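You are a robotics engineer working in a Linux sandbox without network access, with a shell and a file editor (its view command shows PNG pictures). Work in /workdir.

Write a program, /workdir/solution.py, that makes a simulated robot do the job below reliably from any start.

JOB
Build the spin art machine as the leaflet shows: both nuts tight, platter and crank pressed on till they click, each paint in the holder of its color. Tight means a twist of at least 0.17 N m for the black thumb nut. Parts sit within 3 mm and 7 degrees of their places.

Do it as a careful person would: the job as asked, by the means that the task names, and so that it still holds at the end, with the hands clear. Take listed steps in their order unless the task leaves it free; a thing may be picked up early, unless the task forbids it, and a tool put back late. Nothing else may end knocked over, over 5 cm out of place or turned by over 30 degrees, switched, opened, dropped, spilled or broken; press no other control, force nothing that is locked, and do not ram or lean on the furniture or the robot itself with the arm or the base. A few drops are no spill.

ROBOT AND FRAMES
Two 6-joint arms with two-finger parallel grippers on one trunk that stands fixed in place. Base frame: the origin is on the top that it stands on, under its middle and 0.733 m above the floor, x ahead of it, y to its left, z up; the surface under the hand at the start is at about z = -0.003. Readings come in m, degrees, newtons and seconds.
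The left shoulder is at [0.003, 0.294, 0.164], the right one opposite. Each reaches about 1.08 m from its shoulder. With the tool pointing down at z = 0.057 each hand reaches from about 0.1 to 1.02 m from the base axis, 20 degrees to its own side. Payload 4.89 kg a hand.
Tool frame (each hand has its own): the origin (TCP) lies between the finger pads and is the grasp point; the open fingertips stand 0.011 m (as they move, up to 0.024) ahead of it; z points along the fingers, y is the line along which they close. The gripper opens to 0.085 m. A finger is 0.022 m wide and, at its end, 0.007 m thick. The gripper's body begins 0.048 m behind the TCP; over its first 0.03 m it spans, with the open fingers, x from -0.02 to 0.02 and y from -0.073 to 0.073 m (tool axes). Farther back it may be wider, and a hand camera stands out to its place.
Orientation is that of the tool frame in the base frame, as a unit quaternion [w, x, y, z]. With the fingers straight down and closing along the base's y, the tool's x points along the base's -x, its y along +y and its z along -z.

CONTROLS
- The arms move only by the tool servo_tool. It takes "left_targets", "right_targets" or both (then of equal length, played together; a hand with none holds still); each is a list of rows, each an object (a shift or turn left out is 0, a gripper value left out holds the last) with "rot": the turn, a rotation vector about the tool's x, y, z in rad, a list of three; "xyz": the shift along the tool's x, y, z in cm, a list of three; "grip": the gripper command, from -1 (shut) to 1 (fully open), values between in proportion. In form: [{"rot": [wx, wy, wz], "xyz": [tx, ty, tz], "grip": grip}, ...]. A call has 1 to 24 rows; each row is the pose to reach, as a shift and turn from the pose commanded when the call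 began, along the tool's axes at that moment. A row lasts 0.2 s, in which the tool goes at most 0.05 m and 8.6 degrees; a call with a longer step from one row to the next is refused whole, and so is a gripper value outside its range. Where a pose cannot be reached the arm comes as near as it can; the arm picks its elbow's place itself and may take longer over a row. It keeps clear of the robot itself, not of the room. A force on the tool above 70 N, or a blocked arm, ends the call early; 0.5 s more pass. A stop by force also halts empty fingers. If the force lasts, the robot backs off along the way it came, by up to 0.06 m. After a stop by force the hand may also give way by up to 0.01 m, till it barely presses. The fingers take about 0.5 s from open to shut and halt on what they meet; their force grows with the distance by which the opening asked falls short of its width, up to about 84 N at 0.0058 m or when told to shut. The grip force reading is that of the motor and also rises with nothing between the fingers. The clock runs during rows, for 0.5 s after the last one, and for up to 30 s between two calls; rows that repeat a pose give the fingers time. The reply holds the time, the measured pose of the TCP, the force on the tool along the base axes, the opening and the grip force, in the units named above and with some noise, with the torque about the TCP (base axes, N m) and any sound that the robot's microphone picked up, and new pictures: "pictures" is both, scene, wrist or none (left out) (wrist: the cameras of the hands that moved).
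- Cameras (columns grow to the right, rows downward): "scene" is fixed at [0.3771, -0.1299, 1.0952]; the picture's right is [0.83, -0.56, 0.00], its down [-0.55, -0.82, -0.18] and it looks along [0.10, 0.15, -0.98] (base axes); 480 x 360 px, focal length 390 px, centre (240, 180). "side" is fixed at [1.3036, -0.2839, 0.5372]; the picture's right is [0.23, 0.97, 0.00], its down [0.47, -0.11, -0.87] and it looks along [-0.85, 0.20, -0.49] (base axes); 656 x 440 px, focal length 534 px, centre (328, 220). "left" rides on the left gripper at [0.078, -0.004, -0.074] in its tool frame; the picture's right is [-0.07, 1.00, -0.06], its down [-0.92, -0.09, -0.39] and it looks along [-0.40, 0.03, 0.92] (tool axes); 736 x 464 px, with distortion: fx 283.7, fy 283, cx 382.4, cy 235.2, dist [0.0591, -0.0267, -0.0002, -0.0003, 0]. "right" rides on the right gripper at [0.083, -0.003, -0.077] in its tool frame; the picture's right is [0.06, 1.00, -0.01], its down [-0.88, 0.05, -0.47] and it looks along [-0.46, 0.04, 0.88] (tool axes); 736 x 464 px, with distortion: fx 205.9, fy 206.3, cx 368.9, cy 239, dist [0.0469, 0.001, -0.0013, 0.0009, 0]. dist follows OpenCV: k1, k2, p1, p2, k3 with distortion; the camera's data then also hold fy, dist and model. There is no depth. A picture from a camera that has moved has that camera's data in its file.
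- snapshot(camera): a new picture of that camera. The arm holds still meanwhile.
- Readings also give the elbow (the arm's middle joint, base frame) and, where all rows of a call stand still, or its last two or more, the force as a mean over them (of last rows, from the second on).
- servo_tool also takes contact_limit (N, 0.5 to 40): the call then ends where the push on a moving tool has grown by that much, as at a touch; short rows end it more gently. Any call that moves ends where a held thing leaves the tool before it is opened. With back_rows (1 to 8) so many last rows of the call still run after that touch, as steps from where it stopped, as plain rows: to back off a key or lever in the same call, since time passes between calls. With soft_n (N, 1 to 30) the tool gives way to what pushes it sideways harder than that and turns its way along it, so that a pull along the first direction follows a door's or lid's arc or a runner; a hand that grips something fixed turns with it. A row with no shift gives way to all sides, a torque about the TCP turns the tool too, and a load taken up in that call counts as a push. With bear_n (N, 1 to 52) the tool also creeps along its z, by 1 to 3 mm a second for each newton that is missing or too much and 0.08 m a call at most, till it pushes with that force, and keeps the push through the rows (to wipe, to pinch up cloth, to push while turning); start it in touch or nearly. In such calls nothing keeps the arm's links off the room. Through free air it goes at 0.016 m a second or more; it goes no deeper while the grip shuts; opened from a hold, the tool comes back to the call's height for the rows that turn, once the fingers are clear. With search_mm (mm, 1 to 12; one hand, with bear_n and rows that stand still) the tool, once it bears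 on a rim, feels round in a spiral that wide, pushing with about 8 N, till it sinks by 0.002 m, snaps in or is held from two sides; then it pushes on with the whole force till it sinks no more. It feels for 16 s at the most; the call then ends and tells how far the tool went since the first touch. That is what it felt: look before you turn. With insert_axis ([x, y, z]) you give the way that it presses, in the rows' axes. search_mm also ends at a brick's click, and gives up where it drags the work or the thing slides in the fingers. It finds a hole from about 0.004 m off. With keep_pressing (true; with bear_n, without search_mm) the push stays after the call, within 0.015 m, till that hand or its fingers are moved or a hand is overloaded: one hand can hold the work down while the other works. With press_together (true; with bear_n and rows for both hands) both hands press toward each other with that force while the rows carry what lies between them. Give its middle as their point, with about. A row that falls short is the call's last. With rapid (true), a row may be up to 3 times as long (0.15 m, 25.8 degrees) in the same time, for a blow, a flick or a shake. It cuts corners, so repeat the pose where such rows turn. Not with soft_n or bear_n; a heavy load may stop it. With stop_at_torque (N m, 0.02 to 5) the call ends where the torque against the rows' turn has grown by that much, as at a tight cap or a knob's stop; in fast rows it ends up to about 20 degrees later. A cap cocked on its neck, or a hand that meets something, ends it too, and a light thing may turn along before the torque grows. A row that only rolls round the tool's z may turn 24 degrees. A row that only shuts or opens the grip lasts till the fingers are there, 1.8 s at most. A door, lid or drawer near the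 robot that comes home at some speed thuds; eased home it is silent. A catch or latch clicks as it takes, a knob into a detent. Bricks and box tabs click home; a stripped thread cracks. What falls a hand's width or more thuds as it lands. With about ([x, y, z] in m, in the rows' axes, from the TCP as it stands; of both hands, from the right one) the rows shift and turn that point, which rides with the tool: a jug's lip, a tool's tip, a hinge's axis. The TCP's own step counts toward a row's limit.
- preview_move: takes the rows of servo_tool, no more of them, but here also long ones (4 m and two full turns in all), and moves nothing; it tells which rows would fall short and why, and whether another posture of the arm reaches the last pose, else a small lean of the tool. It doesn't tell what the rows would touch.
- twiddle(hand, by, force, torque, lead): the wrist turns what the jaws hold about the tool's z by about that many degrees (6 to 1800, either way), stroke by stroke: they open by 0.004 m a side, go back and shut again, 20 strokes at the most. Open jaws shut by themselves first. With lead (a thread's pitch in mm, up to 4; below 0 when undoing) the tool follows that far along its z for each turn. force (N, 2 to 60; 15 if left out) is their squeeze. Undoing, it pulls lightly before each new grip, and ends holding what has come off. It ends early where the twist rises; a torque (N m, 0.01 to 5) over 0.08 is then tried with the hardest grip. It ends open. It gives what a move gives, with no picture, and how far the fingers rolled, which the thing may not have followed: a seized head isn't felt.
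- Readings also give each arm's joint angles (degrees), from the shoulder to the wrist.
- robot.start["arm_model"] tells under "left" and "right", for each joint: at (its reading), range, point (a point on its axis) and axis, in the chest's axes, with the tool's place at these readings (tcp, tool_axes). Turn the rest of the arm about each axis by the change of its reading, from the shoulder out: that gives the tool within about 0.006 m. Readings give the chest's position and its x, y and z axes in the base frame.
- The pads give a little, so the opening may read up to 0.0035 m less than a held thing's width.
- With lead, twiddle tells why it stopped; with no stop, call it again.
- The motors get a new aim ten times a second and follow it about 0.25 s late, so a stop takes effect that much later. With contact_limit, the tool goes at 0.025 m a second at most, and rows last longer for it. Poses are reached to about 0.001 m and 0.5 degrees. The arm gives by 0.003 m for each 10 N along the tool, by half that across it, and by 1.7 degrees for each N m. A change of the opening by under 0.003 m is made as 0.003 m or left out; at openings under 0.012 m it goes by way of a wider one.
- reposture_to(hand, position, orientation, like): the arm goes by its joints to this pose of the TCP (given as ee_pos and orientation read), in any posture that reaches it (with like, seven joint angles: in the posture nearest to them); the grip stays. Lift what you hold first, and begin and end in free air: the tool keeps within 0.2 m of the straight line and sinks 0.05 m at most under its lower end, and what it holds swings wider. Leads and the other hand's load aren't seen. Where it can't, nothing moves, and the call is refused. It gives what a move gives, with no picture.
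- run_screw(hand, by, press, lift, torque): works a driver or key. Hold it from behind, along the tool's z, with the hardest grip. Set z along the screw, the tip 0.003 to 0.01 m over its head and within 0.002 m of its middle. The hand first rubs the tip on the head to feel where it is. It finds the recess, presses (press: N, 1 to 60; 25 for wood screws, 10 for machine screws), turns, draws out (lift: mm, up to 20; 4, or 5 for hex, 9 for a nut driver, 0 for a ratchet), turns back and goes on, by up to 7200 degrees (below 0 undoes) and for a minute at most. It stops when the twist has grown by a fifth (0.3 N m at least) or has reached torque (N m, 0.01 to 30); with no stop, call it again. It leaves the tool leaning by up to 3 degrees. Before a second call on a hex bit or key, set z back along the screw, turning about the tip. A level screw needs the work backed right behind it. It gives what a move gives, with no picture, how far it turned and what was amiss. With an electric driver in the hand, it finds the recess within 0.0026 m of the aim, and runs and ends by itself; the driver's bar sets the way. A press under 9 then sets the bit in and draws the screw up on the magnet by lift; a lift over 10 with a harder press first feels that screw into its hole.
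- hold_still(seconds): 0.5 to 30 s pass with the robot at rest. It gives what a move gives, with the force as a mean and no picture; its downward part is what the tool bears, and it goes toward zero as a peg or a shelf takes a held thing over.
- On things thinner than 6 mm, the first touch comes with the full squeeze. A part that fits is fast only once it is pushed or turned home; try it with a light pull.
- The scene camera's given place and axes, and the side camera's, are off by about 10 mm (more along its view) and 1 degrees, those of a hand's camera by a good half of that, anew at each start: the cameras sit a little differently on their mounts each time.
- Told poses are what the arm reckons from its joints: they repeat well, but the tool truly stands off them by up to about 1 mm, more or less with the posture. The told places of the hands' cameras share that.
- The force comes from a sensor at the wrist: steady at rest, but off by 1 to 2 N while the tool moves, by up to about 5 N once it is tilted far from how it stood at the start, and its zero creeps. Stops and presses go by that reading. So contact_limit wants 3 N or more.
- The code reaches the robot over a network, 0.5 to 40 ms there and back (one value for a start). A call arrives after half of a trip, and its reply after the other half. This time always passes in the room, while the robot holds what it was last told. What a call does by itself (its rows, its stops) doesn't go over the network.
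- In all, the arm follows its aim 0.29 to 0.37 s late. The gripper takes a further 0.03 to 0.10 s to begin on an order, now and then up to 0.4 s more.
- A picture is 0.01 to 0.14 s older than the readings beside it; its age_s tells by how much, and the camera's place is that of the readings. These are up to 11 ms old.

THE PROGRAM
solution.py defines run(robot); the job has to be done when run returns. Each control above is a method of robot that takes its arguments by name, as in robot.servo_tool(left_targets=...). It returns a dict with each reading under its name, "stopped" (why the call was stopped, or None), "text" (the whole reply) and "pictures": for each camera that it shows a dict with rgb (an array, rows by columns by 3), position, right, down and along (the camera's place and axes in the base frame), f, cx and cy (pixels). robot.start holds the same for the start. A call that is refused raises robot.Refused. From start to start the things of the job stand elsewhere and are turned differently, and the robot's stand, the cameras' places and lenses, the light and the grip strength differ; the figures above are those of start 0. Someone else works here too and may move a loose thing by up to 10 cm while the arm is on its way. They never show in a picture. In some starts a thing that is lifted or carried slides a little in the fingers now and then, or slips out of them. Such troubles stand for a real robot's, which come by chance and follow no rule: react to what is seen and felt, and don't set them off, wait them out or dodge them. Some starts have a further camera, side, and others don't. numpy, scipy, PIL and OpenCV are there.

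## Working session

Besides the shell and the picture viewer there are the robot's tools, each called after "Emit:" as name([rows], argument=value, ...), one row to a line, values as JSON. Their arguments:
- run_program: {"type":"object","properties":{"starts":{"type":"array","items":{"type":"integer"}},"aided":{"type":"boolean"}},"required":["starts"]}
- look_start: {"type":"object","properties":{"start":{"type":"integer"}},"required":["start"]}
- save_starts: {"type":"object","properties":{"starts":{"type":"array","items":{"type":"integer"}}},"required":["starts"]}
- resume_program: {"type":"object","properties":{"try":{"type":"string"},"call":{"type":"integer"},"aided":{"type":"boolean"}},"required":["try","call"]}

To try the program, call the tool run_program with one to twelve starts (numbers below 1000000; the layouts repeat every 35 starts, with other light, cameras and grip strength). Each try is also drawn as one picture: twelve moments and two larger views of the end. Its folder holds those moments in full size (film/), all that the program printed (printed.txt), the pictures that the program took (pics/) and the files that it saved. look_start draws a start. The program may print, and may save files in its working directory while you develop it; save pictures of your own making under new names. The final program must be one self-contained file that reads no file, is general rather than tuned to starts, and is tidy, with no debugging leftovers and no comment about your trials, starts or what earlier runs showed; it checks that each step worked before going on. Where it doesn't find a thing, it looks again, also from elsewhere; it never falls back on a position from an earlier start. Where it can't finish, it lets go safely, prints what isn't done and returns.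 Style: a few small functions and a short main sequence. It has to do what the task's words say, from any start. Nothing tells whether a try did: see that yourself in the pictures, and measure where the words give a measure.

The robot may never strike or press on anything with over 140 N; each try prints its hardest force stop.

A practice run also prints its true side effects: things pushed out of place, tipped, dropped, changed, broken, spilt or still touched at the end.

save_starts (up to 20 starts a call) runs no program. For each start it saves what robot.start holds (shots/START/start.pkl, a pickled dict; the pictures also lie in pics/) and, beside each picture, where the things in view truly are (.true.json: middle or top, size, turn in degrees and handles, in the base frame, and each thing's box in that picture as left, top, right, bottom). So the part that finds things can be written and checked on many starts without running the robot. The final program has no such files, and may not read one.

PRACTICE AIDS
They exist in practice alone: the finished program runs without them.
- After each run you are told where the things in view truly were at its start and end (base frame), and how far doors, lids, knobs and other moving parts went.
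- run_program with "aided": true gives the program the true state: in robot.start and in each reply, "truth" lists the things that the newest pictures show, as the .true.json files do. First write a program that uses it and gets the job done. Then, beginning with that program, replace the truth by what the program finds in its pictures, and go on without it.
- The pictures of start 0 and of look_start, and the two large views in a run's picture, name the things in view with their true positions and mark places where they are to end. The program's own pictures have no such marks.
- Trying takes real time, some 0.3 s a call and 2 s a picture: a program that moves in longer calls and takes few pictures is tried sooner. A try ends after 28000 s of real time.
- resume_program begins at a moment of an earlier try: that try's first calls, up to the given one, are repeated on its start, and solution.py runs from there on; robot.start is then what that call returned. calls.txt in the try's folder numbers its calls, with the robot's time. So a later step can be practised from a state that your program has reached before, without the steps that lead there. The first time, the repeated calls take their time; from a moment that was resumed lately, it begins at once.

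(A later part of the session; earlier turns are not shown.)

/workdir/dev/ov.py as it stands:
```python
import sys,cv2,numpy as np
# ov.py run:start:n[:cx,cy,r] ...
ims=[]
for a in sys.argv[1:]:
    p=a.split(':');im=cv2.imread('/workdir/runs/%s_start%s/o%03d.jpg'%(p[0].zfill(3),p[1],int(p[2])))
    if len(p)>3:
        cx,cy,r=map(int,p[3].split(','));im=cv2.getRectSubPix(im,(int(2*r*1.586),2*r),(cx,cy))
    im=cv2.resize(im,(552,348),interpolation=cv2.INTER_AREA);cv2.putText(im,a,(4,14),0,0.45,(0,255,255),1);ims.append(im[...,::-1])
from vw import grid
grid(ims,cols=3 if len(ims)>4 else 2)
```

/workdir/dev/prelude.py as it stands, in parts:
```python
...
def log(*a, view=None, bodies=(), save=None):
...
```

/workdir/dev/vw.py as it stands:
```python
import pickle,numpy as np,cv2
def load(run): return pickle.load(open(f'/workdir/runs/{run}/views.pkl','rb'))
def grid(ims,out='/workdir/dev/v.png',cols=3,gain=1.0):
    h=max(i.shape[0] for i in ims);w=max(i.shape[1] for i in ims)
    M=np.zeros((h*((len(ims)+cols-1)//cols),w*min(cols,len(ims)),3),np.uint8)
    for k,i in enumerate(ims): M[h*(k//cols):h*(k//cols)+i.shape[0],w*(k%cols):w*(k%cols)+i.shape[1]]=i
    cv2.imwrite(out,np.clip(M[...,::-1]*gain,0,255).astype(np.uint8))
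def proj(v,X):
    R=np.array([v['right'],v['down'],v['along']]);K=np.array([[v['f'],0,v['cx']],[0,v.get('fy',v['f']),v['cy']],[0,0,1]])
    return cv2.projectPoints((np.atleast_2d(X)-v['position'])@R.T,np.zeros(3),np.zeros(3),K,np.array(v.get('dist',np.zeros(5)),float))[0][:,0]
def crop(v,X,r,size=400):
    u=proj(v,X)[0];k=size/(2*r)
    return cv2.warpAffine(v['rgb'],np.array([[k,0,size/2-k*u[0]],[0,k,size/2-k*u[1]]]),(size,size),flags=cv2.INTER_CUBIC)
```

```bash
cd /workdir/dev/src; cat f_job.py
```

```text
# ---------------------------------------------------------------- taking and setting down

PITCHES = [0] + [sign * by for by in (12, 24, 35, 45, 54, 62, 75, 90, 110, 135) for sign in (1, -1)]
APPROACH, PLAY, TOUCH = 0.04, 0.01, 6
IN_HAND = (0.002, 0.002, 0.004, 0.05, 0.15, 0.05)


def holds(body, grip):
    """The tool's poses on a grip, each with its pitch against the part's axis and a price for being off centre."""
    first, reach = heading(body.frame[2]) * (grip.step < 180), tip_reach(grip.width * body.scale)
    for yaw, pitch in itertools.product(first + np.arange(0, 360, grip.step), PITCHES):
        for inset in (4, 7.5, 11, 14) if pitch else (11,):
            height = grip.z * body.scale + inset * MM * abs(np.sin(np.radians(pitch)))
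            crossing = shift(x=grip.x * body.scale) @ turn(Z, yaw) @ shift(y=grip.aside * body.scale, z=height)
            back = shift(x=np.sign(pitch) * (11 - inset) * MM, z=0.004 * (abs(pitch) > 62) - reach)
            yield body.frame @ crossing @ DOWN @ turn(Y, pitch) @ back, pitch, abs(inset - max(4, 11 - abs(pitch) / 8)) / 8


def can_fit(part, grip, pitch):
    return grip is part.grips[0] and abs(pitch) <= 45


def plan_seat(bench, arm, load, gap):
    """The price of the best turn at which this arm can put a part that it holds so on its seat, and that turn."""
    obstacles = [body for body in bench.obstacles(arm) if body.name != load.name]
    tools = {yaw: bench.seat(load.name) @ turn(Z, yaw) @ inverse(load.frame) for yaw in PARTS[load.name].turns}
    middle = bench.base.point(y=-40)
    return cheapest([(abs(arm.roll(tool)) / 400 - 4 * (middle - tool[:3, 3]) @ tool[:3, 0] + 1, yaw)
                     for yaw, tool in tools.items()],
                    lambda yaw: 3 * sum(arm.crowding(shift(z=z) @ tools[yaw], obstacles, gap) for z in (0, 0.06)))


def plan_grasp(bench, body, leaflet_price=0.8):
    """The best way to take a part: the arm, the tool's pose, the grip and the pitch."""
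    part, seat_prices, choices = PARTS[body.name], {}, []
    obstacles = {arm: [replace(b, margin=0) if b is body else b for b in bench.obstacles(arm) if b.name != "leaflet"]
                 for arm in bench.arms}
    for grip in part.grips:
        for tool, pitch, price in holds(body, grip):
            price += tilt(tool @ DOWN) / 50 + abs(pitch) / 25 + 8 * abs(tool[2, 1]) + bench.random.uniform(0, 0.3)
            price += 6 * (not can_fit(part, grip, pitch)) + 12 * (not -40 < pitch < 63)
            choices += [(price + 10 * norm(tool[:2, 3] - arm.hub[:2]), (arm, tool, grip, pitch))
                        for arm in bench.arms if tilt(tool @ DOWN) < 63 and abs(tool[2, 1]) < 0.55]

    def surcharge(choice):
        arm, tool, grip, pitch = choice
        gap, load = grip.width * body.scale + PLAY, body.at(inverse(tool) @ body.frame)
        price = 3 * arm.crowding(tool, obstacles[arm], gap)
        if price > 30:
            return 3 * price
        if can_fit(part, grip, pitch):
            key = arm, pitch, len(part.turns) == 1 and load.frame[0, 0] > 0
            if key not in seat_prices:
                seat_prices[key] = min(7, plan_seat(bench, arm, load, gap)[0])
            price += seat_prices[key]
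        before = tool @ shift(z=-APPROACH)
        price += leaflet_price * max(arm.crowding(at, [bench.leaflet], gap) for at in (tool, before))
        return price + 3 * arm.crowding(before, obstacles[arm], gap)

    c, choice = cheapest(choices, surcharge)
    log('grasp', body.name, 'at', body.position.round(4), 'tilt %.0f' % tilt(body.frame), choice[0].side, 'cost %.1f' % c, 'pitch', choice[3], 'tooltilt %.0f' % tilt(choice[1] @ DOWN), 'gripz', choice[2].z, 'crowd %.1f' % choice[0].crowding(choice[1], obstacles[choice[0]], choice[2].width * body.scale + PLAY), 'leaf %.0f' % choice[0].crowding(choice[1], [bench.leaflet]))  #D
    return choice


def slide_leaflet(bench, goal):
    """Takes the leaflet by a side edge and slides it over the table to the goal."""
    edge = [shift(-side * 0.195, y, -0.001) @ turn(X, 90) @ turn(Y, side * pitch) @ turn(Z, flip) @ shift(z=-tip_reach(0))
            for side in (-1, 1) for y in (0.07, 0.13, 0.2, 0.28) for pitch in range(0, 91, 10) for flip in (0, 180)]
    room = {arm: [body for body in bench.obstacles(arm) if body.name != "leaflet"] for arm in bench.arms}
    choices = [(bench.random.random() + 40 * hold[1, 3] + tilt(bench.leaflet.frame @ hold @ DOWN) / 20, (arm, hold))
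               for arm in bench.arms for hold in edge]
    price, (arm, hold) = cheapest(choices, lambda choice: max(
        choice[0].crowding(sheet.frame @ choice[1] @ shift(z=z), [sheet, prop_of(sheet), *room[choice[0]]], 0.05)
        for sheet in (bench.leaflet, goal) for z in (0, -APPROACH)))
    log('slide leaflet', arm.side, 'cost %.1f' % price, hold[:2, 2:].round(2).ravel(), 'by', (goal.middle - bench.leaflet.middle).round(3), round(angle_between(goal.frame, bench.leaflet.frame)))  #D
    if price > 25:
        raise Trouble("the leaflet is out of reach")
    bench.go(arm, bench.leaflet.frame @ hold @ shift(z=-APPROACH), 0.05)
    if arm.move(bench.leaflet.frame @ hold, step=0.004, contact_limit=TOUCH):
        raise Trouble("the fingers met something on their way to the leaflet")
    arm.set_gap(0)
    log('  gap %.1f' % (arm.gap / MM), arm.read('wrist_force'), view=arm.look(), bodies=[bench.leaflet])  #D
    arm.move(goal.frame @ hold, step=0.003, contact_limit=15)
    log('  gap %.1f' % (arm.gap / MM), arm.read('wrist_force'), arm.reply['stopped'])  #D
    bench.leaflet = goal
    release(arm, 0.05)


def make_room(bench, body, tight_grasp):
    """Slides the leaflet, which stands in the upper arm's way to a part, as little as will do."""
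    home, grasps = bench.leaflet_home, ((0, plan_grasp(bench, body, 0)), (3, tight_grasp))
    solids = [bench.board, *bench.loose.values(), Body("trunk", TRUNK)]
    solids += [Body("arm's foot", ARM_FOOT, pose(arm.hub * (1, 1, 0))) for arm in bench.arms]
    choices = [(extra + 100 * np.hypot(x, y) + abs(yaw) / 5,
                (grasp, home.at(shift(x, y) @ turned_about(home.frame, turn(Z, yaw), home.middle))))
               for x, y in itertools.product(np.linspace(-0.08, 0.08, 17), repeat=2) for yaw in (0, -6, 6)
               for extra, grasp in grasps]

    def surcharge(choice):
        (taker, tool, _, _), stand = choice[0], [choice[1], prop_of(choice[1])]
        price = sum(max(0, 0.006 - solid.distance(b.points()).min()) for solid in solids for b in stand) / MM
        if price > 3:
            return 1000
        price += taker.crowding(tool, stand) + sum(arm.crowding(arm.rest, stand) for arm in bench.arms)
        posts = [bench.base.point(x, 0, 60) for x in (-POST_X, POST_X)]
        return price + sum(min(arm.crowding(arm.rolled(post, -Z, 0), stand) for arm in bench.arms) for post in posts)

    c, (_, goal) = cheapest(choices, surcharge)
    log('make room cost %.1f' % c)  #D
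    slide_leaflet(bench, goal)


def pick(bench, name):
    """Takes a loose part. Gives the arm, and whether the part can go to its seat as it is held."""
    part, body = PARTS[name], bench.locate(name)
    grasp = arm, tool, grip, pitch = plan_grasp(bench, body)
    if arm.crowding(tool, [bench.leaflet]) > bench.leaflet.margin / MM:
        make_room(bench, body, grasp)
        body = bench.locate(name)
        arm, tool, grip, pitch = plan_grasp(bench, body)
    if arm.crowding(tool, [bench.leaflet]) > 30:
        raise Trouble(f"the {name} is out of reach")
    width = grip.width * body.scale
    bench.go(arm, tool @ shift(z=-APPROACH), width + PLAY)
    view = arm.look()
    seen = fit(body, [view], (3, 2, 2), (0.001, 0.001), pose())
    log('  before grasp %.2f' % presence(seen, [view], part.colour), ((seen.position - body.position) / MM).round(1), view=view, bodies=[body])  #D
    if presence(seen, [view], part.colour) < 0.25 or norm(seen.position - body.position) > 0.002:
        raise Trouble(f"the {name} has moved")
    if arm.move(tool, step=0.004, contact_limit=TOUCH):
        raise Trouble(f"the fingers met something on their way to the {name}")
    arm.set_gap(width - 0.0025 if part.soft else 0)
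    log('  gap %.1f of %.1f' % (arm.gap / MM, width / MM), arm.read('gripper_force'), arm.read('wrist_force'))  #D
    if not (arm.grips and width - 0.0045 < arm.gap < width + 0.0025):
        raise Trouble(f"the fingers missed the {name}")
    arm.load = bench.loose.pop(name).at(inverse(tool) @ body.frame)
    arm.move(shift(z=0.03) @ tool, step=0.01)
    return arm, can_fit(part, grip, pitch) and plan_seat(bench, arm, arm.load, width + PLAY)[0] < 7


def check_load(view):
    """Makes sure that the held part is still there and has not slid or turned between the pads."""
    arm, tool = view.arm, view.hand.frame
    held, colour = arm.load.at(tool @ arm.load.frame), PARTS[arm.load.name].colour
    kept = presence(fit(held, [view], (2, 2), np.divide(IN_HAND, 10), tool), [view], colour)
    log('  load %.2f' % kept, 'gap %.1f' % (arm.gap / MM), arm.read('gripper_force'), view=view, bodies=[held])  #D
    if not arm.grips:
        raise Trouble(f"the {held.name} is no longer in the fingers")
    if kept > SURE:
        return
    slides = [held.at(shift(z=-drop) @ tool @ turned_about(arm.load.frame, turn(Y, pitch), 0.015 * Z))
              for drop in (0, 0.004, 0.008, -0.004) for pitch in (0, -8, 8)]
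    slides = [fit(body, [view], slack=IN_HAND, about=tool) for body in slides]
    sureness, slid = top([(presence(body, [view], colour), body) for body in slides])[0]
    aside, tipped = norm(np.cross(slid.position - held.position, unit(view.eye - held.position))), tilt(inverse(held.frame) @ slid.frame)
    log('  slid? %.2f' % sureness, ((slid.position - held.position) @ tool[:3, :3] / MM).round(1), 'aside %.1f tip %.1f' % (aside / MM, tipped))  #D
    if sureness > kept + 0.2 and (aside > 0.0015 or tipped > 2.5):
        arm.load = slid.at(inverse(tool) @ slid.frame)
        raise Trouble(f"the {held.name} has slid in the fingers")


def release(arm, by=PLAY):
    """Opens the fingers a little and draws them back."""
    arm.load = None
    arm.set_gap(arm.gap + by)
    with suppress(Trouble):
        arm.move(arm.tool @ shift(z=-APPROACH), step=0.01)


def set_down(bench, arm):
    """Puts the held part on a free spot of the board: upright if the hold allows it, else lying."""
    load, things, obstacles, choices = arm.load, bench.things(), bench.obstacles(arm), []
    spots = bench.board.to_world(at_height(bench.random.uniform(-1, 1, (600, 2)) * (370, 115), 0))
    room = np.min([body.distance(spots) for body in things], 0).clip(0, 0.12)
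    prices = 10 * norm(spots - bench.base.position, axis=1) - 100 * room
    for tip in 0, 90, -90:
        rest = pose(rotation=load.frame[:3, :3].T) @ turn(Y, tip) @ pose(rotation=load.frame[:3, :3])
        rest = pose(-np.r_[load.at(rest).middle[:2], load.at(rest).points()[:, 2].min()]) @ rest
        lean = tilt(rest @ inverse(load.frame) @ DOWN)
        choices += [(prices[i] + 30 * bool(tip) + 100 * (lean > 66), pose(spots[i]) @ turn(Z, yaw) @ rest)
                    for i in np.argsort(prices)[:60:3] for yaw in range(0, 360, 20)]

    def surcharge(frame):
        tool, points = frame @ inverse(load.frame), load.at(frame).points()
        again = arm.rolled(load.at(frame).middle + 0.03 * Z, -unit(Z + frame[:3, 2]), 0)
        price = sum(max(0, 0.03 - body.distance(points).min()) for body in things)
        price += bench.board.distance(at_height(points[:, :2], bench.board.position[2])).max()
        return price / MM + 3 * arm.crowding(tool, obstacles, arm.gap + PLAY) + min(20, arm.crowding(again, obstacles))

    c, frame = cheapest(choices, surcharge)
    tool = frame @ inverse(load.frame)
    log('set down', load.name, frame[:3, 3].round(3), 'cost %.1f tilt %.0f tooltilt %.0f' % (c, tilt(frame), tilt(tool @ DOWN)))  #D
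    bench.go(arm, shift(z=0.025) @ tool)
    arm.move(shift(z=-0.001) @ tool, step=0.002, contact_limit=4)
    log('  at %.1f' % ((arm.tool[2, 3] - tool[2, 3]) / MM), arm.read('wrist_force'))  #D
    bench.loose[load.name] = load.at(frame)
    release(arm)


# ---------------------------------------------------------------- building

def insert(bench, arm):
    """Lowers the held part onto its seat; feels for the hole, or turns the teeth into mesh, where it is held up."""
    name, part = arm.load.name, PARTS[arm.load.name]
    free, home = part.entry - part.seat[2], part.stands_off + 2

    def over(height):
        return shift(z=height * MM) @ bench.seat(name) @ turn(Z, yaw) @ inverse(arm.load.frame)

    def height():
        return (arm.held.position[2] - bench.seat(name)[2, 3]) / bench.base.scale

    yaw = plan_seat(bench, arm, arm.load, arm.gap + PLAY)[1]
    check_load(bench.hover(arm, lambda: over(free + 22)))
    arm.move(over(free + 5), step=0.01)
    view = arm.look()
    check_load(view)
    bench.track_base([view])
    arm.move(over(free + 3), step=0.01)
    for attempt in range(5):
        arm.move(shift(z=(home - 3.5 - height()) * bench.base.scale) @ arm.tool, step=0.002, contact_limit=TOUCH)
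        log('  lowered to %.1f' % height(), arm.read('wrist_force'), 'off', ((arm.held.position - bench.seat(name)[:3, 3]) / MM)[:2].round(1))  #D
        if height() < home:
            return
        down = (-arm.tool[2, :3]).tolist()
        if "gear" in name and height() < 14:
            turns = (1 + attempt / 2) * np.r_[0:9:1.5, 9:-9:-1.5, -9:1:3]
            arm.follow([turned_about(arm.tool, turn(Z, by), arm.held.position) for by in turns], bear_n=4,
                       insert_axis=down)
        else:
            arm.send([{}] * 2, bear_n=10, search_mm=3, insert_axis=down)
        log('  felt to %.1f' % height(), arm.reply['stopped'], 'off', ((arm.held.position - bench.seat(name)[:3, 3]) / MM)[:2].round(1))  #D
    raise Trouble(f"the {name} does not go down on its seat")


def place(bench, name):
    """Brings a part to its seat, by way of the board as often as it takes to hold it right."""
    for _ in range(5):
        arm, ready = pick(bench, name)
        if ready:
            for either in bench.arms:
                either.clicks = 0
            insert(bench, arm)
            bench.loose[name] = arm.held
            release(arm)
            return bench.confirm(name, arm)
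        set_down(bench, arm)
    raise Trouble(f"the {name} cannot be held right")


def reach_over(bench, point, gap, rolls):
    """Brings the arm that suits best over a point, fingers down, with room at the first of the rolls that has it."""
    position = point + tip_reach(gap) * Z
    choices = [(10 * norm(point[:2] - arm.hub[:2]), (arm, span)) for arm in bench.arms for span in rolls]
    c, (arm, span) = cheapest(choices, lambda choice: max(choice[0].crowding(
        choice[0].rolled(position, -Z, roll), bench.obstacles(choice[0]), gap) for roll in choice[1]))
    log('reach over', arm.side, 'cost %.1f' % c, span)  #D
    local = bench.base.to_model(position)
    bench.hover(arm, lambda: arm.rolled(bench.base.to_world(local) + 0.03 * Z, -Z, span[0]), gap)
    return arm, arm.rolled(bench.base.to_world(local), -Z, span[0])


def touch(bench, arm, tool):
    """Feels for a top with the shut fingers, near this pose. Gives its height in the base's model."""
    arm.move(shift(z=0.008) @ tool, 0, step=0.01)
    arm.move(shift(z=-0.01) @ tool, step=0.001, contact_limit=4)
    return bench.base.to_model(apply(arm.tool, tip_reach(0) * Z))[2]


def press_home(bench, name):
    """Presses on the part's hub, harder and harder, till it clicks."""
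    top_z = PARTS[name].seat[2] + max(piece.z1 for piece in PARTS[name].shape if not piece.x)
    arm, tool = reach_over(bench, bench.base.point(*PARTS[name].seat[:2], top_z + 1), 0,
                           [(roll,) for roll in (0, 45, -45, 90, -90)])
    before = touch(bench, arm, tool)
    log('  top at %.2f' % (before - top_z), arm.read('wrist_force'), 'clicks', [a.clicks for a in bench.arms])  #D
    for force in 20, 35, 45, 52, 52:
        arm.send([{}] * 8, bear_n=force)
        log('  pressed', force, arm.read('wrist_force'), arm.reply.get('heard'))  #D
        clicked = any(either.clicks for either in bench.arms)
        if clicked:
            break
    after = touch(bench, arm, tool)
    log('  top at %.2f' % (after - top_z), arm.read('wrist_force'))  #D
    arm.move(shift(z=0.04) @ tool, step=0.02)
    if not clicked and before - after < 0.8:
        raise Trouble(f"the {name} has not clicked")


def hold_base(bench, worker, x):
    """The other hand presses on the bridge, away from the post at x, so that the base cannot turn."""
    arm = next(other for other in bench.arms if other is not worker)
    obstacles = bench.obstacles(arm)[:-1] + [worker.envelope(worker.tool)]
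    choices = [(10 * norm(lean + Z) - 5 * share, arm.rolled(bench.base.point(-share * x, 0, BRIDGE_TOP + 8)
                                                            - tip_reach(0) * lean, lean, roll))
               for share in (0.66, 0.18) for lean in LEANS for roll in range(-150, 151, 30)]
    c, tool = cheapest(choices, lambda choice: arm.crowding(choice, obstacles, 0))
    log('hold', arm.side, 'cost %.1f tilt %.0f' % (c, tilt(tool @ DOWN)))  #D
    arm.travel(shift(z=0.005) @ tool, obstacles, 0)
    if not arm.move(shift(z=-0.015) @ tool, step=0.002, contact_limit=TOUCH):
        raise Trouble("the holding hand finds no bridge")
    arm.send([{}] * 5, bear_n=12, keep_pressing=True, insert_axis=(-tool[2, :3]).tolist())
    log('  holds with', arm.read('wrist_force'))  #D
    return arm, obstacles


def tighten(bench, name):
    """Runs a nut down its post till it takes the twist, while the other hand holds the machine."""
    x, _, seat_z = PARTS[name].seat
    arm, tool = reach_over(bench, bench.base.point(x, 0, seat_z + NUT[0].z1 + 6), 0, [(-75, 0, 75, 140, -140)])
    rise = touch(bench, arm, tool) - seat_z - NUT[0].z1
    log('  nut stands off %.2f' % rise)  #D
    arm.move(shift(z=0.012) @ tool, step=0.01)
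    arm.set_gap(0.034)
    grip = shift(z=(rise - NUT[0].z1 - 1) * bench.base.scale + tip_reach(0.024) - tip_reach(0)) @ tool
    if rise < -3 or arm.move(grip, step=0.003, contact_limit=TOUCH):
        raise Trouble(f"the {name} is not on its post")
    holder, obstacles = hold_base(bench, arm, x)
    for _ in range(6):
        arm.reply = arm.robot.twiddle(hand=arm.side, by=1800, force=20, torque=0.25, lead=1)
        log('  twiddle', arm.reply.get('fingers rolled'), arm.reply.get('strokes'), arm.reply['stopped'], 'sunk %.1f' % ((grip[2, 3] - arm.tool[2, 3]) / MM), arm.reply.get('heard'), arm.reply[holder.side + '_wrist_force'])  #D
        if arm.reply["stopped"]:
            break
    tight = "torque asked" in str(arm.reply["stopped"])
    arm.move(shift(z=0.012) @ tool, step=0.01)
    holder.move(holder.tool @ shift(z=-APPROACH), step=0.02)
    holder.travel(holder.rest, obstacles)
    arm.set_gap(0)
    rise = touch(bench, arm, tool) - seat_z - NUT[0].z1
    log('  nut stands off %.2f' % rise)  #D
    arm.move(shift(z=0.03) @ tool, step=0.02)
    if not tight or abs(rise) > 2:
        raise Trouble(f"the {name} is not tight")


def back_off(bench):
    """After a mishap: sets down what is held, and frees and lifts the fingers."""
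    for arm in sorted(bench.arms, key=lambda a: bool(a.load)):
        if arm.load and arm.grips:
            with suppress(Trouble):
                arm.move(shift(z=0.05) @ arm.tool, step=0.005)
        elif arm.load or arm.tool[2, 3] < bench.base.position[2] + 0.12:
            if arm.load:
                fall = arm.held.bounds[0, 2] - bench.board.position[2]
                bench.loose[arm.load.name] = arm.held.at(shift(z=-fall) @ arm.held.frame)
            release(arm)
        if arm.stops_near(arm.tool) > 2:
            arm.unfold()
        if arm.load:
            set_down(bench, arm)


def persist(bench, step, *arguments):
    """Tries a step till it works."""
    for attempt in range(7):
        try:
            if attempt:
                back_off(bench)
            return step(bench, *arguments)
        except (Trouble, bench.arms[0].robot.Refused) as trouble:
            print(f"Trying again: {trouble}")
            log('TROUBLE', trouble)  #D
    raise Trouble("too many mishaps")


def assemble(bench, name, finish):
    if name in bench.fitted:
        bench.confirm(name)
    else:
        place(bench, name)
    if finish:
        finish(bench, name)


STEPS = {"purple gear": None, "green gear": None, "orange gear": None, "bridge": None,
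         "first nut": tighten, "second nut": tighten, "splash guard": None, "crank": press_home, "platter": press_home,
         "red paint": None, "yellow paint": None, "blue paint": None}


def run(robot):
    bench, left_to_do = Bench(robot), list(STEPS)
    hook(robot, bench, left_to_do)  #D
    try:
        if not bench.loose:  #D
            persist(bench, Bench.get_to_know)  #U
        while left_to_do:
            log('=====', left_to_do[0], save=(bench, left_to_do))  #D
            persist(bench, assemble, left_to_do[0], STEPS[left_to_do[0]])
            left_to_do.pop(0)
        if bench.leaflet is not bench.leaflet_home:
            persist(bench, slide_leaflet, bench.leaflet_home)
    except Trouble:
        with suppress(Trouble):
            persist(bench, back_off)
    for arm in bench.arms:
        with suppress(Trouble):
            persist(bench, Bench.park, arm)
    print(f"Not done: {', '.join(left_to_do)}." if left_to_do else "The spin art machine is built.")
```

```bash
cd /workdir/dev; for s in 4 14 15 22 2 31 13 12; do echo "--- $s"; grep "TROUBLE" ../runs/013_start$s/log.txt | cut -c1-120; done; bash lg 013 14 "=====" 150
```

```text
--- 4
 187  340 TROUBLE something slipped out of the left hand
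 373 1002 TROUBLE something slipped out of the right hand
 486 1202 TROUBLE something slipped out of the left hand
 542 1286 TROUBLE the yellow paint has slid in the fingers
--- 14
 347  912 TROUBLE something slipped out of the right hand
 464 1117 TROUBLE something slipped out of the left hand
--- 15
 189  338 TROUBLE something slipped out of the right hand
 201  358 TROUBLE the bridge has moved
 229  412 TROUBLE the bridge has slid in the fingers
 256  470 TROUBLE the bridge has slid in the fingers
--- 22
 224  414 TROUBLE the first nut has slid in the fingers
--- 2
 122  237 TROUBLE the purple gear does not go down on its seat
 242  510 TROUBLE the bridge does not go down on its seat
 279  581 TROUBLE the bridge has slid in the fingers
 456 1186 TROUBLE something slipped out of the right hand
 628 1489 TROUBLE the blue paint has slid in the fingers
--- 31
--- 13
 134  246 TROUBLE the fingers missed the green gear
--- 12
 292  662 TROUBLE something slipped out of the right hand
 487 1089 TROUBLE the second nut is not to be found
 702 1552 TROUBLE the second nut is not to be found
 91 128 ===== purple gear
 99 172 grasp purple gear at [ 0.5693 -0.4282 0.0028] tilt 0 right cost 6.1 pitch 0 tooltilt 0 gripz 28 crowd 0.0 leaf 0
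 101 176 before grasp 0.58 [-0.1 -0.1 0. ] [o001]
 103 181 gap 16.8 of 16.3 88.5 [-0.1 0.3 0.8]
 109 192 base moved [-0.1 -0.4 -0.2] 0.02 deg sup 0.79 [o002]
 109 192 load 0.43 gap 16.8 88.6 [o003]
 109 192 slid? 0.43 [ 0.4 -0.2 -0.9] aside 0.3 tip 0.5
 111 194 load 0.47 gap 16.8 89.0 [o004]
 111 194 slid? 0.47 [ 0.1 -0.4 -0.5] aside 0.4 tip 0.3
 111 194 base moved [0.3 0.2 0.1] 0.07 deg sup 0.78 [o005]
 113 200 lowered to -0.2 [-0.2 -0.7 2.1] off [ 0.2 -0.2]
 120 209 base moved [-0. -0. -0.1] 0.10 deg sup 0.72 [o006]
 120 209 confirm 0.58 [ 0.3 -0.1 -1.3] [o007]
 120 209 ===== green gear
 127 218 grasp green gear at [ 0.4015 -0.3447 0.0034] tilt 0 right cost 4.7 pitch 0 tooltilt 0 gripz 20 crowd 0.0 leaf 0
 129 222 before grasp 0.71 [0.1 0.2 0. ] [o008]
 131 227 gap 13.9 of 14.9 88.9 [ 0.1 -0.5 0.9]
 136 234 base moved [-0.3 0.1 0.2] 0.10 deg sup 0.75 [o009]
 136 234 load 0.76 gap 13.9 88.3 [o010]
 138 236 load 0.78 gap 13.9 88.4 [o011]
 138 236 base moved [ 0.1 0.1 -0. ] 0.02 deg sup 0.72 [o012]
 141 244 lowered to 0.0 [ 1.1 -3.5 3.4] off [0.2 0.2]
 148 253 base moved [-0. 0. 0.2] 0.04 deg sup 0.72 [o013]
 148 253 confirm 0.60 [-0.2 0.2 0.1] [o014]
 148 253 ===== orange gear
 155 262 grasp orange gear at [ 0.5557 -0.3565 0.0031] tilt 0 right cost 6.1 pitch 0 tooltilt 0 gripz 28 crowd 0.0 leaf 0
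 157 268 before grasp 0.78 [ 0. -0.2 0. ] [o015]
 159 273 gap 16.3 of 16.3 89.4 [-0.1 -0.6 1. ]
 164 281 base moved [ 0.3 -0.1 -0.6] 0.06 deg sup 0.72 [o016]
 164 281 load 0.58 gap 16.3 88.2 [o017]
 166 282 load 0.59 gap 16.3 88.9 [o018]
 166 282 base moved [ 0. -0.2 0.1] 0.02 deg sup 0.72 [o019]
 168 288 lowered to -0.3 [ 0. -0.6 2.3] off [-0.1 -0.1]
 175 297 base moved [-0.3 0.4 0.6] 0.03 deg sup 0.71 [o020]
 175 297 confirm 0.62 [ 0.2 -0.2 0.2] [o021]
 175 297 ===== bridge
 182 306 grasp bridge at [ 0.6407 -0.0008 0.0032] tilt 0 left cost 8.4 pitch 0 tooltilt 0 gripz 2 crowd 0.0 leaf 0
 186 317 before grasp 0.77 [-0.2 0.7 0. ] [o022]
 188 322 gap 35.2 of 35.7 89.1 [-0.5 0.1 0. ]
 192 327 base moved [-0.3 0.4 -0.5] 0.04 deg sup 0.72 [o023]
 192 327 load 0.56 gap 35.2 88.5 [o024]
 194 329 load 0.56 gap 35.2 88.9 [o025]
 194 329 base moved [ 0.3 -0.6 -0.3] 0.08 deg sup 0.71 [o026]
 196 335 lowered to 0.9 [-1. -0.6 1.4] off [0.3 0.1]
 203 344 base moved [-0. 0.7 0. ] 0.09 deg sup 0.67 [o027]
 203 344 confirm 0.64 [0.3 0.2 0.3] [o028]
 203 344 ===== first nut
 211 359 grasp first nut at [ 0.682 -0.2915 0.0036] tilt 0 right cost 8.6 pitch -24 tooltilt 24 gripz 4 crowd 0.0 leaf 0
 213 367 before grasp 0.76 [-0.6 0.5 0. ] [o029]
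 215 372 gap 23.6 of 23.0 88.7 [ 0.8 -0.2 -0.5]
 218 376 base moved [ 0.5 -0.7 0.2] 0.01 deg sup 0.75 [o030]
 218 376 load 0.76 gap 23.6 89.3 [o031]
 220 378 load 0.73 gap 23.6 88.4 [o032]
 220 378 base moved [-0.3 -0. -0.1] 0.02 deg sup 0.74 [o033]
 222 381 lowered to 7.1 [-1.1 -0.6 1.1] off [-0.8 -0.2]
 229 390 base moved [-0.4 0.6 0.8] 0.17 deg sup 0.73 [o034]
 229 390 confirm 0.75 [-0.1 -0.1 -3.2] [o035]
 229 390 reach over right cost 12.2 (-75, 0, 75, 140, -140)
 231 392 base moved [-0.4 -0.3 0. ] 0.14 deg sup 0.73 [o036]
 233 396 nut stands off 6.21
 236 402 hold left cost -3.3 tilt 0
 240 412 holds with [-2.4 1. 10.5]
 241 475 twiddle 1130.0 7 None sunk 1.7 None [-1.0, -1.4, 12.4]
 242 538 twiddle 900.0 6 None sunk 2.7 None [-0.5, -1.4, 12.0]
 243 562 twiddle 103.0 3 the twist at the wrist rose to the torque asked for sunk 1.8 None [-0.2, -1.7, 12.2]
 250 579 nut stands off 0.18
 251 581 ===== second nut
 259 596 grasp second nut at [0.6693 0.2132 0.003 ] tilt 0 left cost 7.2 pitch 0 tooltilt 0 gripz 4 crowd 0.0 leaf 0
 261 600 before grasp 0.71 [ 0.1 -0.1 0. ] [o037]
 263 605 gap 22.8 of 23.0 88.0 [ 0.8 -1. 0. ]
 266 611 base moved [-0. 0.7 -0.6] 0.39 deg sup 0.78 [o038]
 266 611 load 0.56 gap 22.8 88.8 [o039]
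 268 612 load 0.58 gap 22.8 88.6 [o040]
 268 612 base moved [ 0.3 -0.4 -0.4] 0.03 deg sup 0.77 [o041]
 270 616 lowered to 7.8 [ 0.4 -0.5 -0.4] off [-0.2 -0.2]
 277 625 base moved [-0. 0.3 -0.1] 0.10 deg sup 0.70 [o042]
 277 625 confirm 0.75 [ 0.3 -0.3 -2.6] [o043]
 277 625 reach over left cost 12.2 (-75, 0, 75, 140, -140)
 279 630 base moved [-0.1 -0.1 -0. ] 0.09 deg sup 0.76 [o044]
 281 635 nut stands off 7.00
 284 640 hold right cost -3.3 tilt 0
 289 653 holds with [-2.7 -2. 10.7]
 290 719 twiddle 1130.0 7 None sunk 0.9 None [-0.8, -0.3, 11.9]
 291 781 twiddle 900.0 6 None sunk 1.8 None [-0.5, -0.3, 12.0]
 292 805 twiddle 107.0 3 the twist at the wrist rose to the torque asked for sunk 1.1 None [-1.0, -0.4, 12.2]
 300 825 nut stands off 0.86
 301 827 ===== splash guard
 308 835 grasp splash guard at [0.4228 0.2374 0.0042] tilt 0 left cost 4.8 pitch 0 tooltilt 0 gripz 10 crowd 0.0 leaf 0
 311 842 before grasp 0.75 [-0.4 -0.5 0. ] [o045]
 313 847 gap 4.0 of 3.7 85.1 [ 0.4 -0.4 0.4]
 318 854 base moved [-0.6 0.4 0.2] 0.61 deg sup 0.77 [o046]
 318 854 load 0.73 gap 3.6 84.1 [o047]
 320 855 load 0.72 gap 3.6 84.1 [o048]
 320 855 base moved [-0.1 -0.4 0.2] 0.06 deg sup 0.74 [o049]
 322 860 lowered to 1.7 [0.2 0.1 0.4] off [ 0.1 -0.5]
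 329 869 base moved [-0.1 0.4 -0.3] 0.13 deg sup 0.71 [o050]
 329 869 confirm 0.77 [0.7 0.6 1.7] [o051]
 329 869 ===== crank
 338 886 grasp crank at [ 0.675 -0.3806 0.0109] tilt 91 right cost 35.3 pitch 110 tooltilt 19 gripz 15 crowd 0.1 leaf 7
 343 904 before grasp 0.70 [-0.2 -0.5 0. ] [o052]
 345 908 gap 14.9 of 14.3 88.8 [ 0.4 -0.9 0.2]
 346 910 set down crank [ 0.451 -0.271 0.012] cost 20.7 tilt 90 tooltilt 20
 347 912 TROUBLE something slipped out of the right hand
 366 938 grasp crank at [ 0.65 -0.3896 0.0113] tilt 89 right cost 15.7 pitch 62 tooltilt 27 gripz 15 crowd 0.0 leaf 0
 368 947 before grasp 0.66 [ 1. -0.5 0. ] [o053]
 370 952 gap 14.9 of 14.3 89.1 [ 0.4 -0.6 -0.4]
 371 954 set down crank [ 0.477 -0.291 0.003] cost -9.3 tilt 0 tooltilt 62
 375 964 at -0.2 [-1.4 -0.8 3.4]
 384 977 grasp crank at [ 0.4773 -0.2924 0.003 ] tilt 0 right cost 5.6 pitch 0 tooltilt 0 gripz 2.5 crowd 0.0 leaf 0
 387 986 before grasp 0.65 [0.1 0.1 0. ] [o054]
 389 991 gap 16.8 of 16.3 88.6 [ 0.5 -0.8 0.9]
 394 999 base moved [ 0.8 -0.9 0.1] 0.01 deg sup 0.75 [o055]
 394 999 load 0.15 gap 16.8 89.2 [o056]
 394 999 slid? 0.51 [ 0.6 -1.1 0.2] aside 1.3 tip 1.8
 396 1001 load 0.19 gap 16.8 89.2 [o057]
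 396 1001 slid? 0.54 [ 0.4 -0.5 0.1] aside 0.6 tip 1.1
 396 1001 base moved [-0. -0.2 0.1] 0.02 deg sup 0.74 [o058]
 398 1005 lowered to 1.4 [ 0.3 -0.4 3.3] off [0.1 0.1]
 405 1014 base moved [-0.6 0.5 0.5] 0.08 deg sup 0.70 [o059]
 405 1014 confirm 0.64 [ 0.4 -0.4 0.2] [o060]
 405 1014 reach over right cost 10.0 (0,)
 407 1017 base moved [ 0.5 -0.2 -0. ] 0.05 deg sup 0.75 [o061]
 409 1022 top at 2.28 [ 0.3 -0.6 1. ] clicks [0, 0]
 410 1024 heard snap
 410 1024 pressed 20 [-3.1 -2.5 20. ] snap
 412 1026 top at 1.09 [ 0.3 -0.4 1.1]
 413 1028 ===== platter
 421 1042 grasp platter at [0.4223 0.3884 0.0023] tilt 0 left cost 4.8 pitch 0 tooltilt 0 gripz 6 crowd 0.0 leaf 0
 424 1049 before grasp 0.58 [-0. 0. 0.] [o062]
 426 1054 gap 14.9 of 14.3 89.3 [ 0.6 -0.6 -0.8]
 431 1064 base moved [-0.5 0.3 -0.5] 0.06 deg sup 0.79 [o063]
 431 1064 load 0.56 gap 14.9 88.9 [o064]
 433 1065 load 0.65 gap 14.9 88.6 [o065]
 433 1065 base moved [-0.1 -0.1 -0.3] 0.02 deg sup 0.78 [o066]
 435 1069 lowered to 0.5 [ 0. 0. -1.3] off [0.7 0.3]
 442 1078 base moved [ 0. 0.4 -0. ] 0.02 deg sup 0.70 [o067]
 442 1078 confirm 0.73 [0.4 0. 0.4] [o068]
 442 1078 reach over left cost 10.2 (0,)
 444 1082 base moved [-0.2 0.8 0.1] 0.12 deg sup 0.64 [o069]
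 446 1086 heard snap
 446 1086 top at 1.51 [ 0.3 -0.4 0.5] clicks [1, 0]
 447 1088 pressed 20 [-1.3 2.2 18.2] None
 449 1091 top at 1.41 [ 1. -0.9 -0.5]
 450 1092 ===== red paint
 457 1102 grasp red paint at [0.6261 0.3947 0.0029] tilt 0 left cost 6.3 pitch 0 tooltilt 0 gripz 18 crowd 0.0 leaf 0
 459 1106 before grasp 0.58 [-0.2 0.2 0. ] [o070]
 461 1111 gap 22.1 of 22.1 14.5 [ 0.7 -0.4 -0.2]
 464 1117 TROUBLE something slipped out of the left hand
 482 1158 grasp red paint at [0.5755 0.0842 0.0028] tilt 0 left cost 6.8 pitch 0 tooltilt 0 gripz 18 crowd 0.0 leaf 0
 485 1162 before grasp 0.65 [0.1 0.1 0. ] [o071]
```

```bash
cd /workdir/dev; bash lg 013 12 "===== second nut" 22 "seek\|inspect"; grep -n "second nut\|thumb nut" ../runs/013_start12/log.txt | grep " T " | head; sed -n 288,294p ../runs/013_start12/calls.txt | cut -c1-300; echo; bash lg 013 2 "===== purple" 50 "seek\|inspect"
```

```text
 256 581 ===== second nut
 264 598 grasp second nut at [0.7558 0.1571 0.002 ] tilt 90 left cost 30.5 pitch -110 tooltilt 20 gripz 4 crowd 0.0 leaf 0
 266 606 before grasp 0.59 [-0.1 -0.1 0. ] [o037]
 268 610 gap 25.2 of 24.2 74.1 [1.6 0.1 0.6]
 269 612 T black thumb nut (0.764, 0.156, 0.031) 90 84.0
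 269 612 set down second nut [ 0.53 -0.254 0.014] cost 20.8 tilt 90 tooltilt 20
 270 613 T black thumb nut (0.764, 0.156, 0.056) 90 84.0
 271 617 T black thumb nut (0.53, -0.245, 0.055) 90 169.0
 272 618 T black thumb nut (0.532, -0.246, 0.039) 90 169.0
 273 622 T black thumb nut (0.531, -0.246, 0.014) 90 169.0
 273 622 at 0.4 [-0.2 -0.1 4.2]
 274 623 T black thumb nut (0.532, -0.246, 0.014) 90 169.0
 275 625 T spin art leaflet (0.226, 0.015, 0.123) 0 85.0
 285 643 grasp second nut at [ 0.5293 -0.254 0.0137] tilt 89 right cost 17.8 pitch 62 tooltilt 30 gripz 4 crowd 0.0 leaf 0
 289 656 before grasp 0.72 [0.2 0.4 0. ] [o038]
 291 661 T black thumb nut (0.533, -0.247, 0.015) 90 161.0
 291 661 gap 20.8 of 24.2 74.7 [4.6 1.7 6.2]
 292 662 TEXT hardest press of base, trunk or arm so far: 36 N
 292 662 T black thumb nut (0.627, -0.447, 0.005) 76 -62.0
 292 662 TROUBLE something slipped out of the right hand
 293 663 heard thud, thud
 293 663 T black thumb nut (1.094, -0.811, -0.716) 95 -60.0
10:   1    2         T black thumb nut (0.487, -0.299, 0.01) 0 -23.0
11:   1    2         T black thumb nut (0.764, 0.156, 0.002) 90 84.0
166: 218  388         T black thumb nut (0.486, -0.299, 0.01) 0 -23.0
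168: 219  389         T black thumb nut (0.486, -0.299, 0.04) 1 -23.0
169: 220  394         T black thumb nut (0.516, -0.102, 0.102) 0 175.0
173: 223  397         T black thumb nut (0.515, -0.103, 0.085) 0 175.0
176: 225  398         T black thumb nut (0.515, -0.102, 0.083) 0 174.0
177: 226  400         T black thumb nut (0.515, -0.102, 0.077) 0 174.0
181: 227  403         T black thumb nut (0.515, -0.103, 0.072) 0 173.0
183: 228  404         T black thumb nut (0.516, -0.103, 0.073) 0 173.0
288 656.4 s servo_tool
289 656.4 s snapshot
290 659.5 s servo_tool
291 660.8 s servo_tool
292 662.0 s servo_tool
293 663.3 s servo_tool
294 665.3 s servo_tool

 90 129 ===== purple gear
 99 176 grasp purple gear at [ 0.6943 -0.3742 0.0023] tilt 0 right cost 7.3 pitch 0 tooltilt 0 gripz 28 crowd 0.0 leaf 0
 102 186 before grasp 0.57 [-0.1 -0.1 0. ] [o001]
 104 191 gap 17.3 of 17.1 58.3 [ 1.5 -0.8 1.5]
 105 193 T purple gear (0.693, -0.373, 0.062) 0 -94.0
 106 194 T purple gear (0.693, -0.373, 0.112) 0 -94.0
 107 198 T purple gear (0.518, -0.011, 0.108) 0 -150.0
 108 199 T purple gear (0.518, -0.011, 0.093) 0 -150.0
 109 199 base moved [ 0.1 -0.1 0.1] 0.00 deg sup 0.75 [o002]
 109 199 load 0.32 gap 17.3 58.6 [o003]
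 109 199 slid? 0.36 [-3.3 0.8 -1.3] aside 3.6 tip 4.7
 110 201 T purple gear (0.519, -0.012, 0.077) 0 -150.0
 111 201 load 0.21 gap 17.3 58.6 [o004]
 111 201 slid? 0.37 [0.3 0.2 2.3] aside 1.4 tip 0.3
 111 201 base moved [ 0. -0.1 0. ] 0.03 deg sup 0.72 [o005]
 112 203 T purple gear (0.519, -0.011, 0.075) 0 -150.0
 113 207 T purple gear (0.519, -0.011, 0.047) 0 -150.0
 113 207 lowered to 2.7 [ 1.5 -0.7 0.3] off [0.7 0.1]
 114 212 felt to 2.6 None off [ 0.8 -0.1]
 115 213 lowered to 2.6 [ 1.4 -1.5 0.2] off [ 0.8 -0.1]
 116 218 felt to 2.6 None off [ 0.8 -0.1]
 117 219 lowered to 2.6 [ 1.8 -0.7 0.5] off [ 0.8 -0.1]
 118 225 felt to 2.6 None off [ 0.8 -0. ]
 119 226 lowered to 2.6 [1.7 0.2 1.4] off [ 0.8 -0. ]
 120 231 felt to 2.6 None off [0.8 0.1]
 121 232 lowered to 2.6 [ 1.3 -0.2 1.1] off [0.8 0.1]
 122 237 felt to 2.6 None off [0.7 0.2]
 122 237 TROUBLE the purple gear does not go down on its seat
 123 241 T purple gear (0.519, -0.011, 0.096) 0 -150.0
 123 241 set down purple gear [ 0.583 -0.333 0.003] cost -8.0 tilt 0 tooltilt 0
 124 242 T purple gear (0.519, -0.011, 0.104) 0 -150.0
 125 246 T purple gear (0.582, -0.332, 0.104) 0 124.0
 126 247 T purple gear (0.584, -0.332, 0.055) 0 123.0
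 127 250 T purple gear (0.583, -0.332, 0.032) 0 124.0
 127 250 at 2.4 [ 1.9 -0.4 0.6]
 128 252 T purple gear (0.583, -0.333, 0.032) 0 124.0
 136 262 grasp purple gear at [ 0.5826 -0.3327 0.0021] tilt 0 right cost 6.3 pitch 0 tooltilt 0 gripz 28 crowd 0.0 leaf 0
 138 266 before grasp 0.64 [ 0.4 -0.4 0. ] [o006]
 140 271 T purple gear (0.582, -0.333, 0.032) 0 124.0
 140 271 gap 17.3 of 17.1 58.6 [ 1.8 -0.4 -0.8]
 141 272 T purple gear (0.582, -0.333, 0.061) 0 123.0
 142 274 T purple gear (0.582, -0.333, 0.112) 0 123.0
 143 279 T purple gear (0.517, -0.011, 0.11) 0 -100.0
 144 280 T purple gear (0.518, -0.012, 0.096) 0 -100.0
 145 280 base moved [ 0.2 0. -0.1] 0.04 deg sup 0.73 [o007]
 145 280 load 0.37 gap 17.3 58.4 [o008]
 145 280 slid? 0.38 [-0.3 -0.3 -0. ] aside 0.4 tip 0.3
 146 282 T purple gear (0.519, -0.011, 0.08) 0 -101.0
 147 282 load 0.36 gap 17.3 58.7 [o009]
 147 282 slid? 0.39 [-0.4 -0. 0.4] aside 0.1 tip 1.0
```

```bash
cd /workdir/dev; cat > gaps.py <<'E'
import glob,re,collections,sys
D=collections.defaultdict(list)
for f in sorted(glob.glob('/workdir/runs/0*/log.txt')):
    if int(f.split('/')[3][:3])<int(sys.argv[1]): continue
    g=None
    for l in open(f):
        m=re.search(r'grasp (.*) at .*tilt (\d+) .*pitch (-?\d+) tooltilt (\d+) gripz ([\d.]+)',l)
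        if m: g=(m[1].split()[-1] if 'gear' not in m[1] else m[1],int(m[3]),float(m[5]))
        m=re.search(r'gap ([\d.]+) of ([\d.]+) ([\d.]+) \[(.*)\]',l)
        if m and g: D[g].append('%.1f/%s'%(float(m[1])-float(m[2]),round(float(m[4].split()[2]))))
for k in sorted(D): print(k,' '.join(D[k]))
E
python gaps.py 10; python ov.py 013:12:38 013:2:3 013:2:4 013:2:8
```

```text
('bridge', -35, 2.0) -0.4/1 -0.6/2 -0.1/2
('bridge', -12, 2.0) -0.4/0 -0.4/0
('bridge', 0, 2.0) -0.3/1 -0.4/0 -0.2/0 -0.1/-1 -0.6/1 -0.1/0 0.0/1 0.0/0 -0.3/1 -0.3/2 -0.5/0 -0.4/0 0.0/0 -0.4/-1 -0.1/0 -0.1/-1 -0.4/2 -0.1/3 -0.1/2
('bridge', 45, 2.0) -0.6/3
('crank', -35, 10.0) 0.3/-1 0.4/-3
('crank', 0, 2.5) 0.4/0 0.4/0 0.3/0 0.3/0 0.5/1 0.4/0 0.4/0 0.5/0 0.4/0 0.1/0
('crank', 45, 10.0) 0.3/-1
('crank', 45, 15.0) 0.2/0
('crank', 62, 10.0) 0.5/0 0.4/0 0.4/0
('crank', 62, 15.0) 0.2/0 0.6/0 0.2/0 0.4/0 0.4/-1
('crank', 110, 15.0) 0.6/0 0.3/0
('green gear', -12, 20.0) -0.9/0
('green gear', 0, 20.0) -1.2/0 -0.9/0 -0.2/0 0.0/0 0.0/0 -1.0/1 0.1/0 -0.2/0 -0.3/1 -0.8/0 -15.8/0 -1.0/1 -1.0/1 -0.2/0 -0.8/0 -1.0/1 0.1/2 -0.2/1
('guard', 0, 10.0) 0.6/0 -0.1/1 0.6/1 -0.1/0 -0.2/2 0.9/1 0.3/0 0.2/0 -0.4/1 -0.4/1 1.0/0 0.5/0
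('nut', -110, 4.0) 1.0/2 1.0/1
('nut', -35, 4.0) 1.0/-1 -0.1/-1
('nut', -24, 4.0) 0.6/0 0.6/0
('nut', -12, 4.0) 0.5/1
('nut', 0, 4.0) 0.6/0 -0.2/0 -0.2/0 0.8/0 -0.3/1 -0.3/1 0.5/2 0.7/-1 0.7/1 1.0/3 0.9/1 -0.3/0 0.6/1 -0.3/1 -0.3/0 0.6/0 0.6/2 0.6/0 0.3/0 0.7/1 -0.2/0 0.5/0 0.5/1 0.7/0 0.7/1 -0.4/1 0.7/0 -0.1/1 -0.1/0 0.6/0 0.0/0 0.6/1
('nut', 45, 4.0) -0.5/0
('nut', 62, 4.0) -3.4/6
('orange gear', 0, 28.0) 0.4/0 0.5/0 0.4/-1 0.4/0 0.2/0 0.1/0 0.5/0 0.5/1 0.1/0 0.5/0 0.1/0 0.4/1 0.1/1 0.3/0 0.6/0 0.4/0 0.3/1 0.0/1 0.4/0 0.4/0 0.1/1 0.4/0 0.1/1
('paint', -110, 18.0) 0.1/2
('paint', -90, 18.0) -0.4/1
('paint', -35, 18.0) -0.4/4 0.1/3 0.2/3
('paint', 0, 18.0) 0.2/1 -0.2/3 -0.2/1 0.0/2 0.0/2 0.2/2 0.1/1 0.1/0 0.0/0 0.2/0 0.0/-1 0.2/0 0.0/1 0.0/1 -0.4/1 0.1/1 0.1/0 -0.4/0 0.1/0 0.1/1 0.1/0 0.0/1 0.3/1 0.0/1 0.3/0 0.0/0
('paint', 12, 18.0) 0.2/1
('paint', 24, 18.0) 0.0/1
('platter', -24, 6.0) 0.4/0
('platter', 0, 6.0) 0.5/0 0.3/2 0.3/2 0.4/0 0.6/-1 0.4/2 0.2/2 0.2/0 0.4/2
('purple gear', 0, 28.0) 0.5/2 0.0/1 0.4/0 0.4/1 0.2/1 0.1/2 0.4/1 0.1/1 0.3/0 0.4/1 0.3/1 0.5/1 0.4/0 0.2/2 0.2/-1 0.1/1 0.4/1 0.1/2
('purple gear', 12, 28.0) 0.5/0
```

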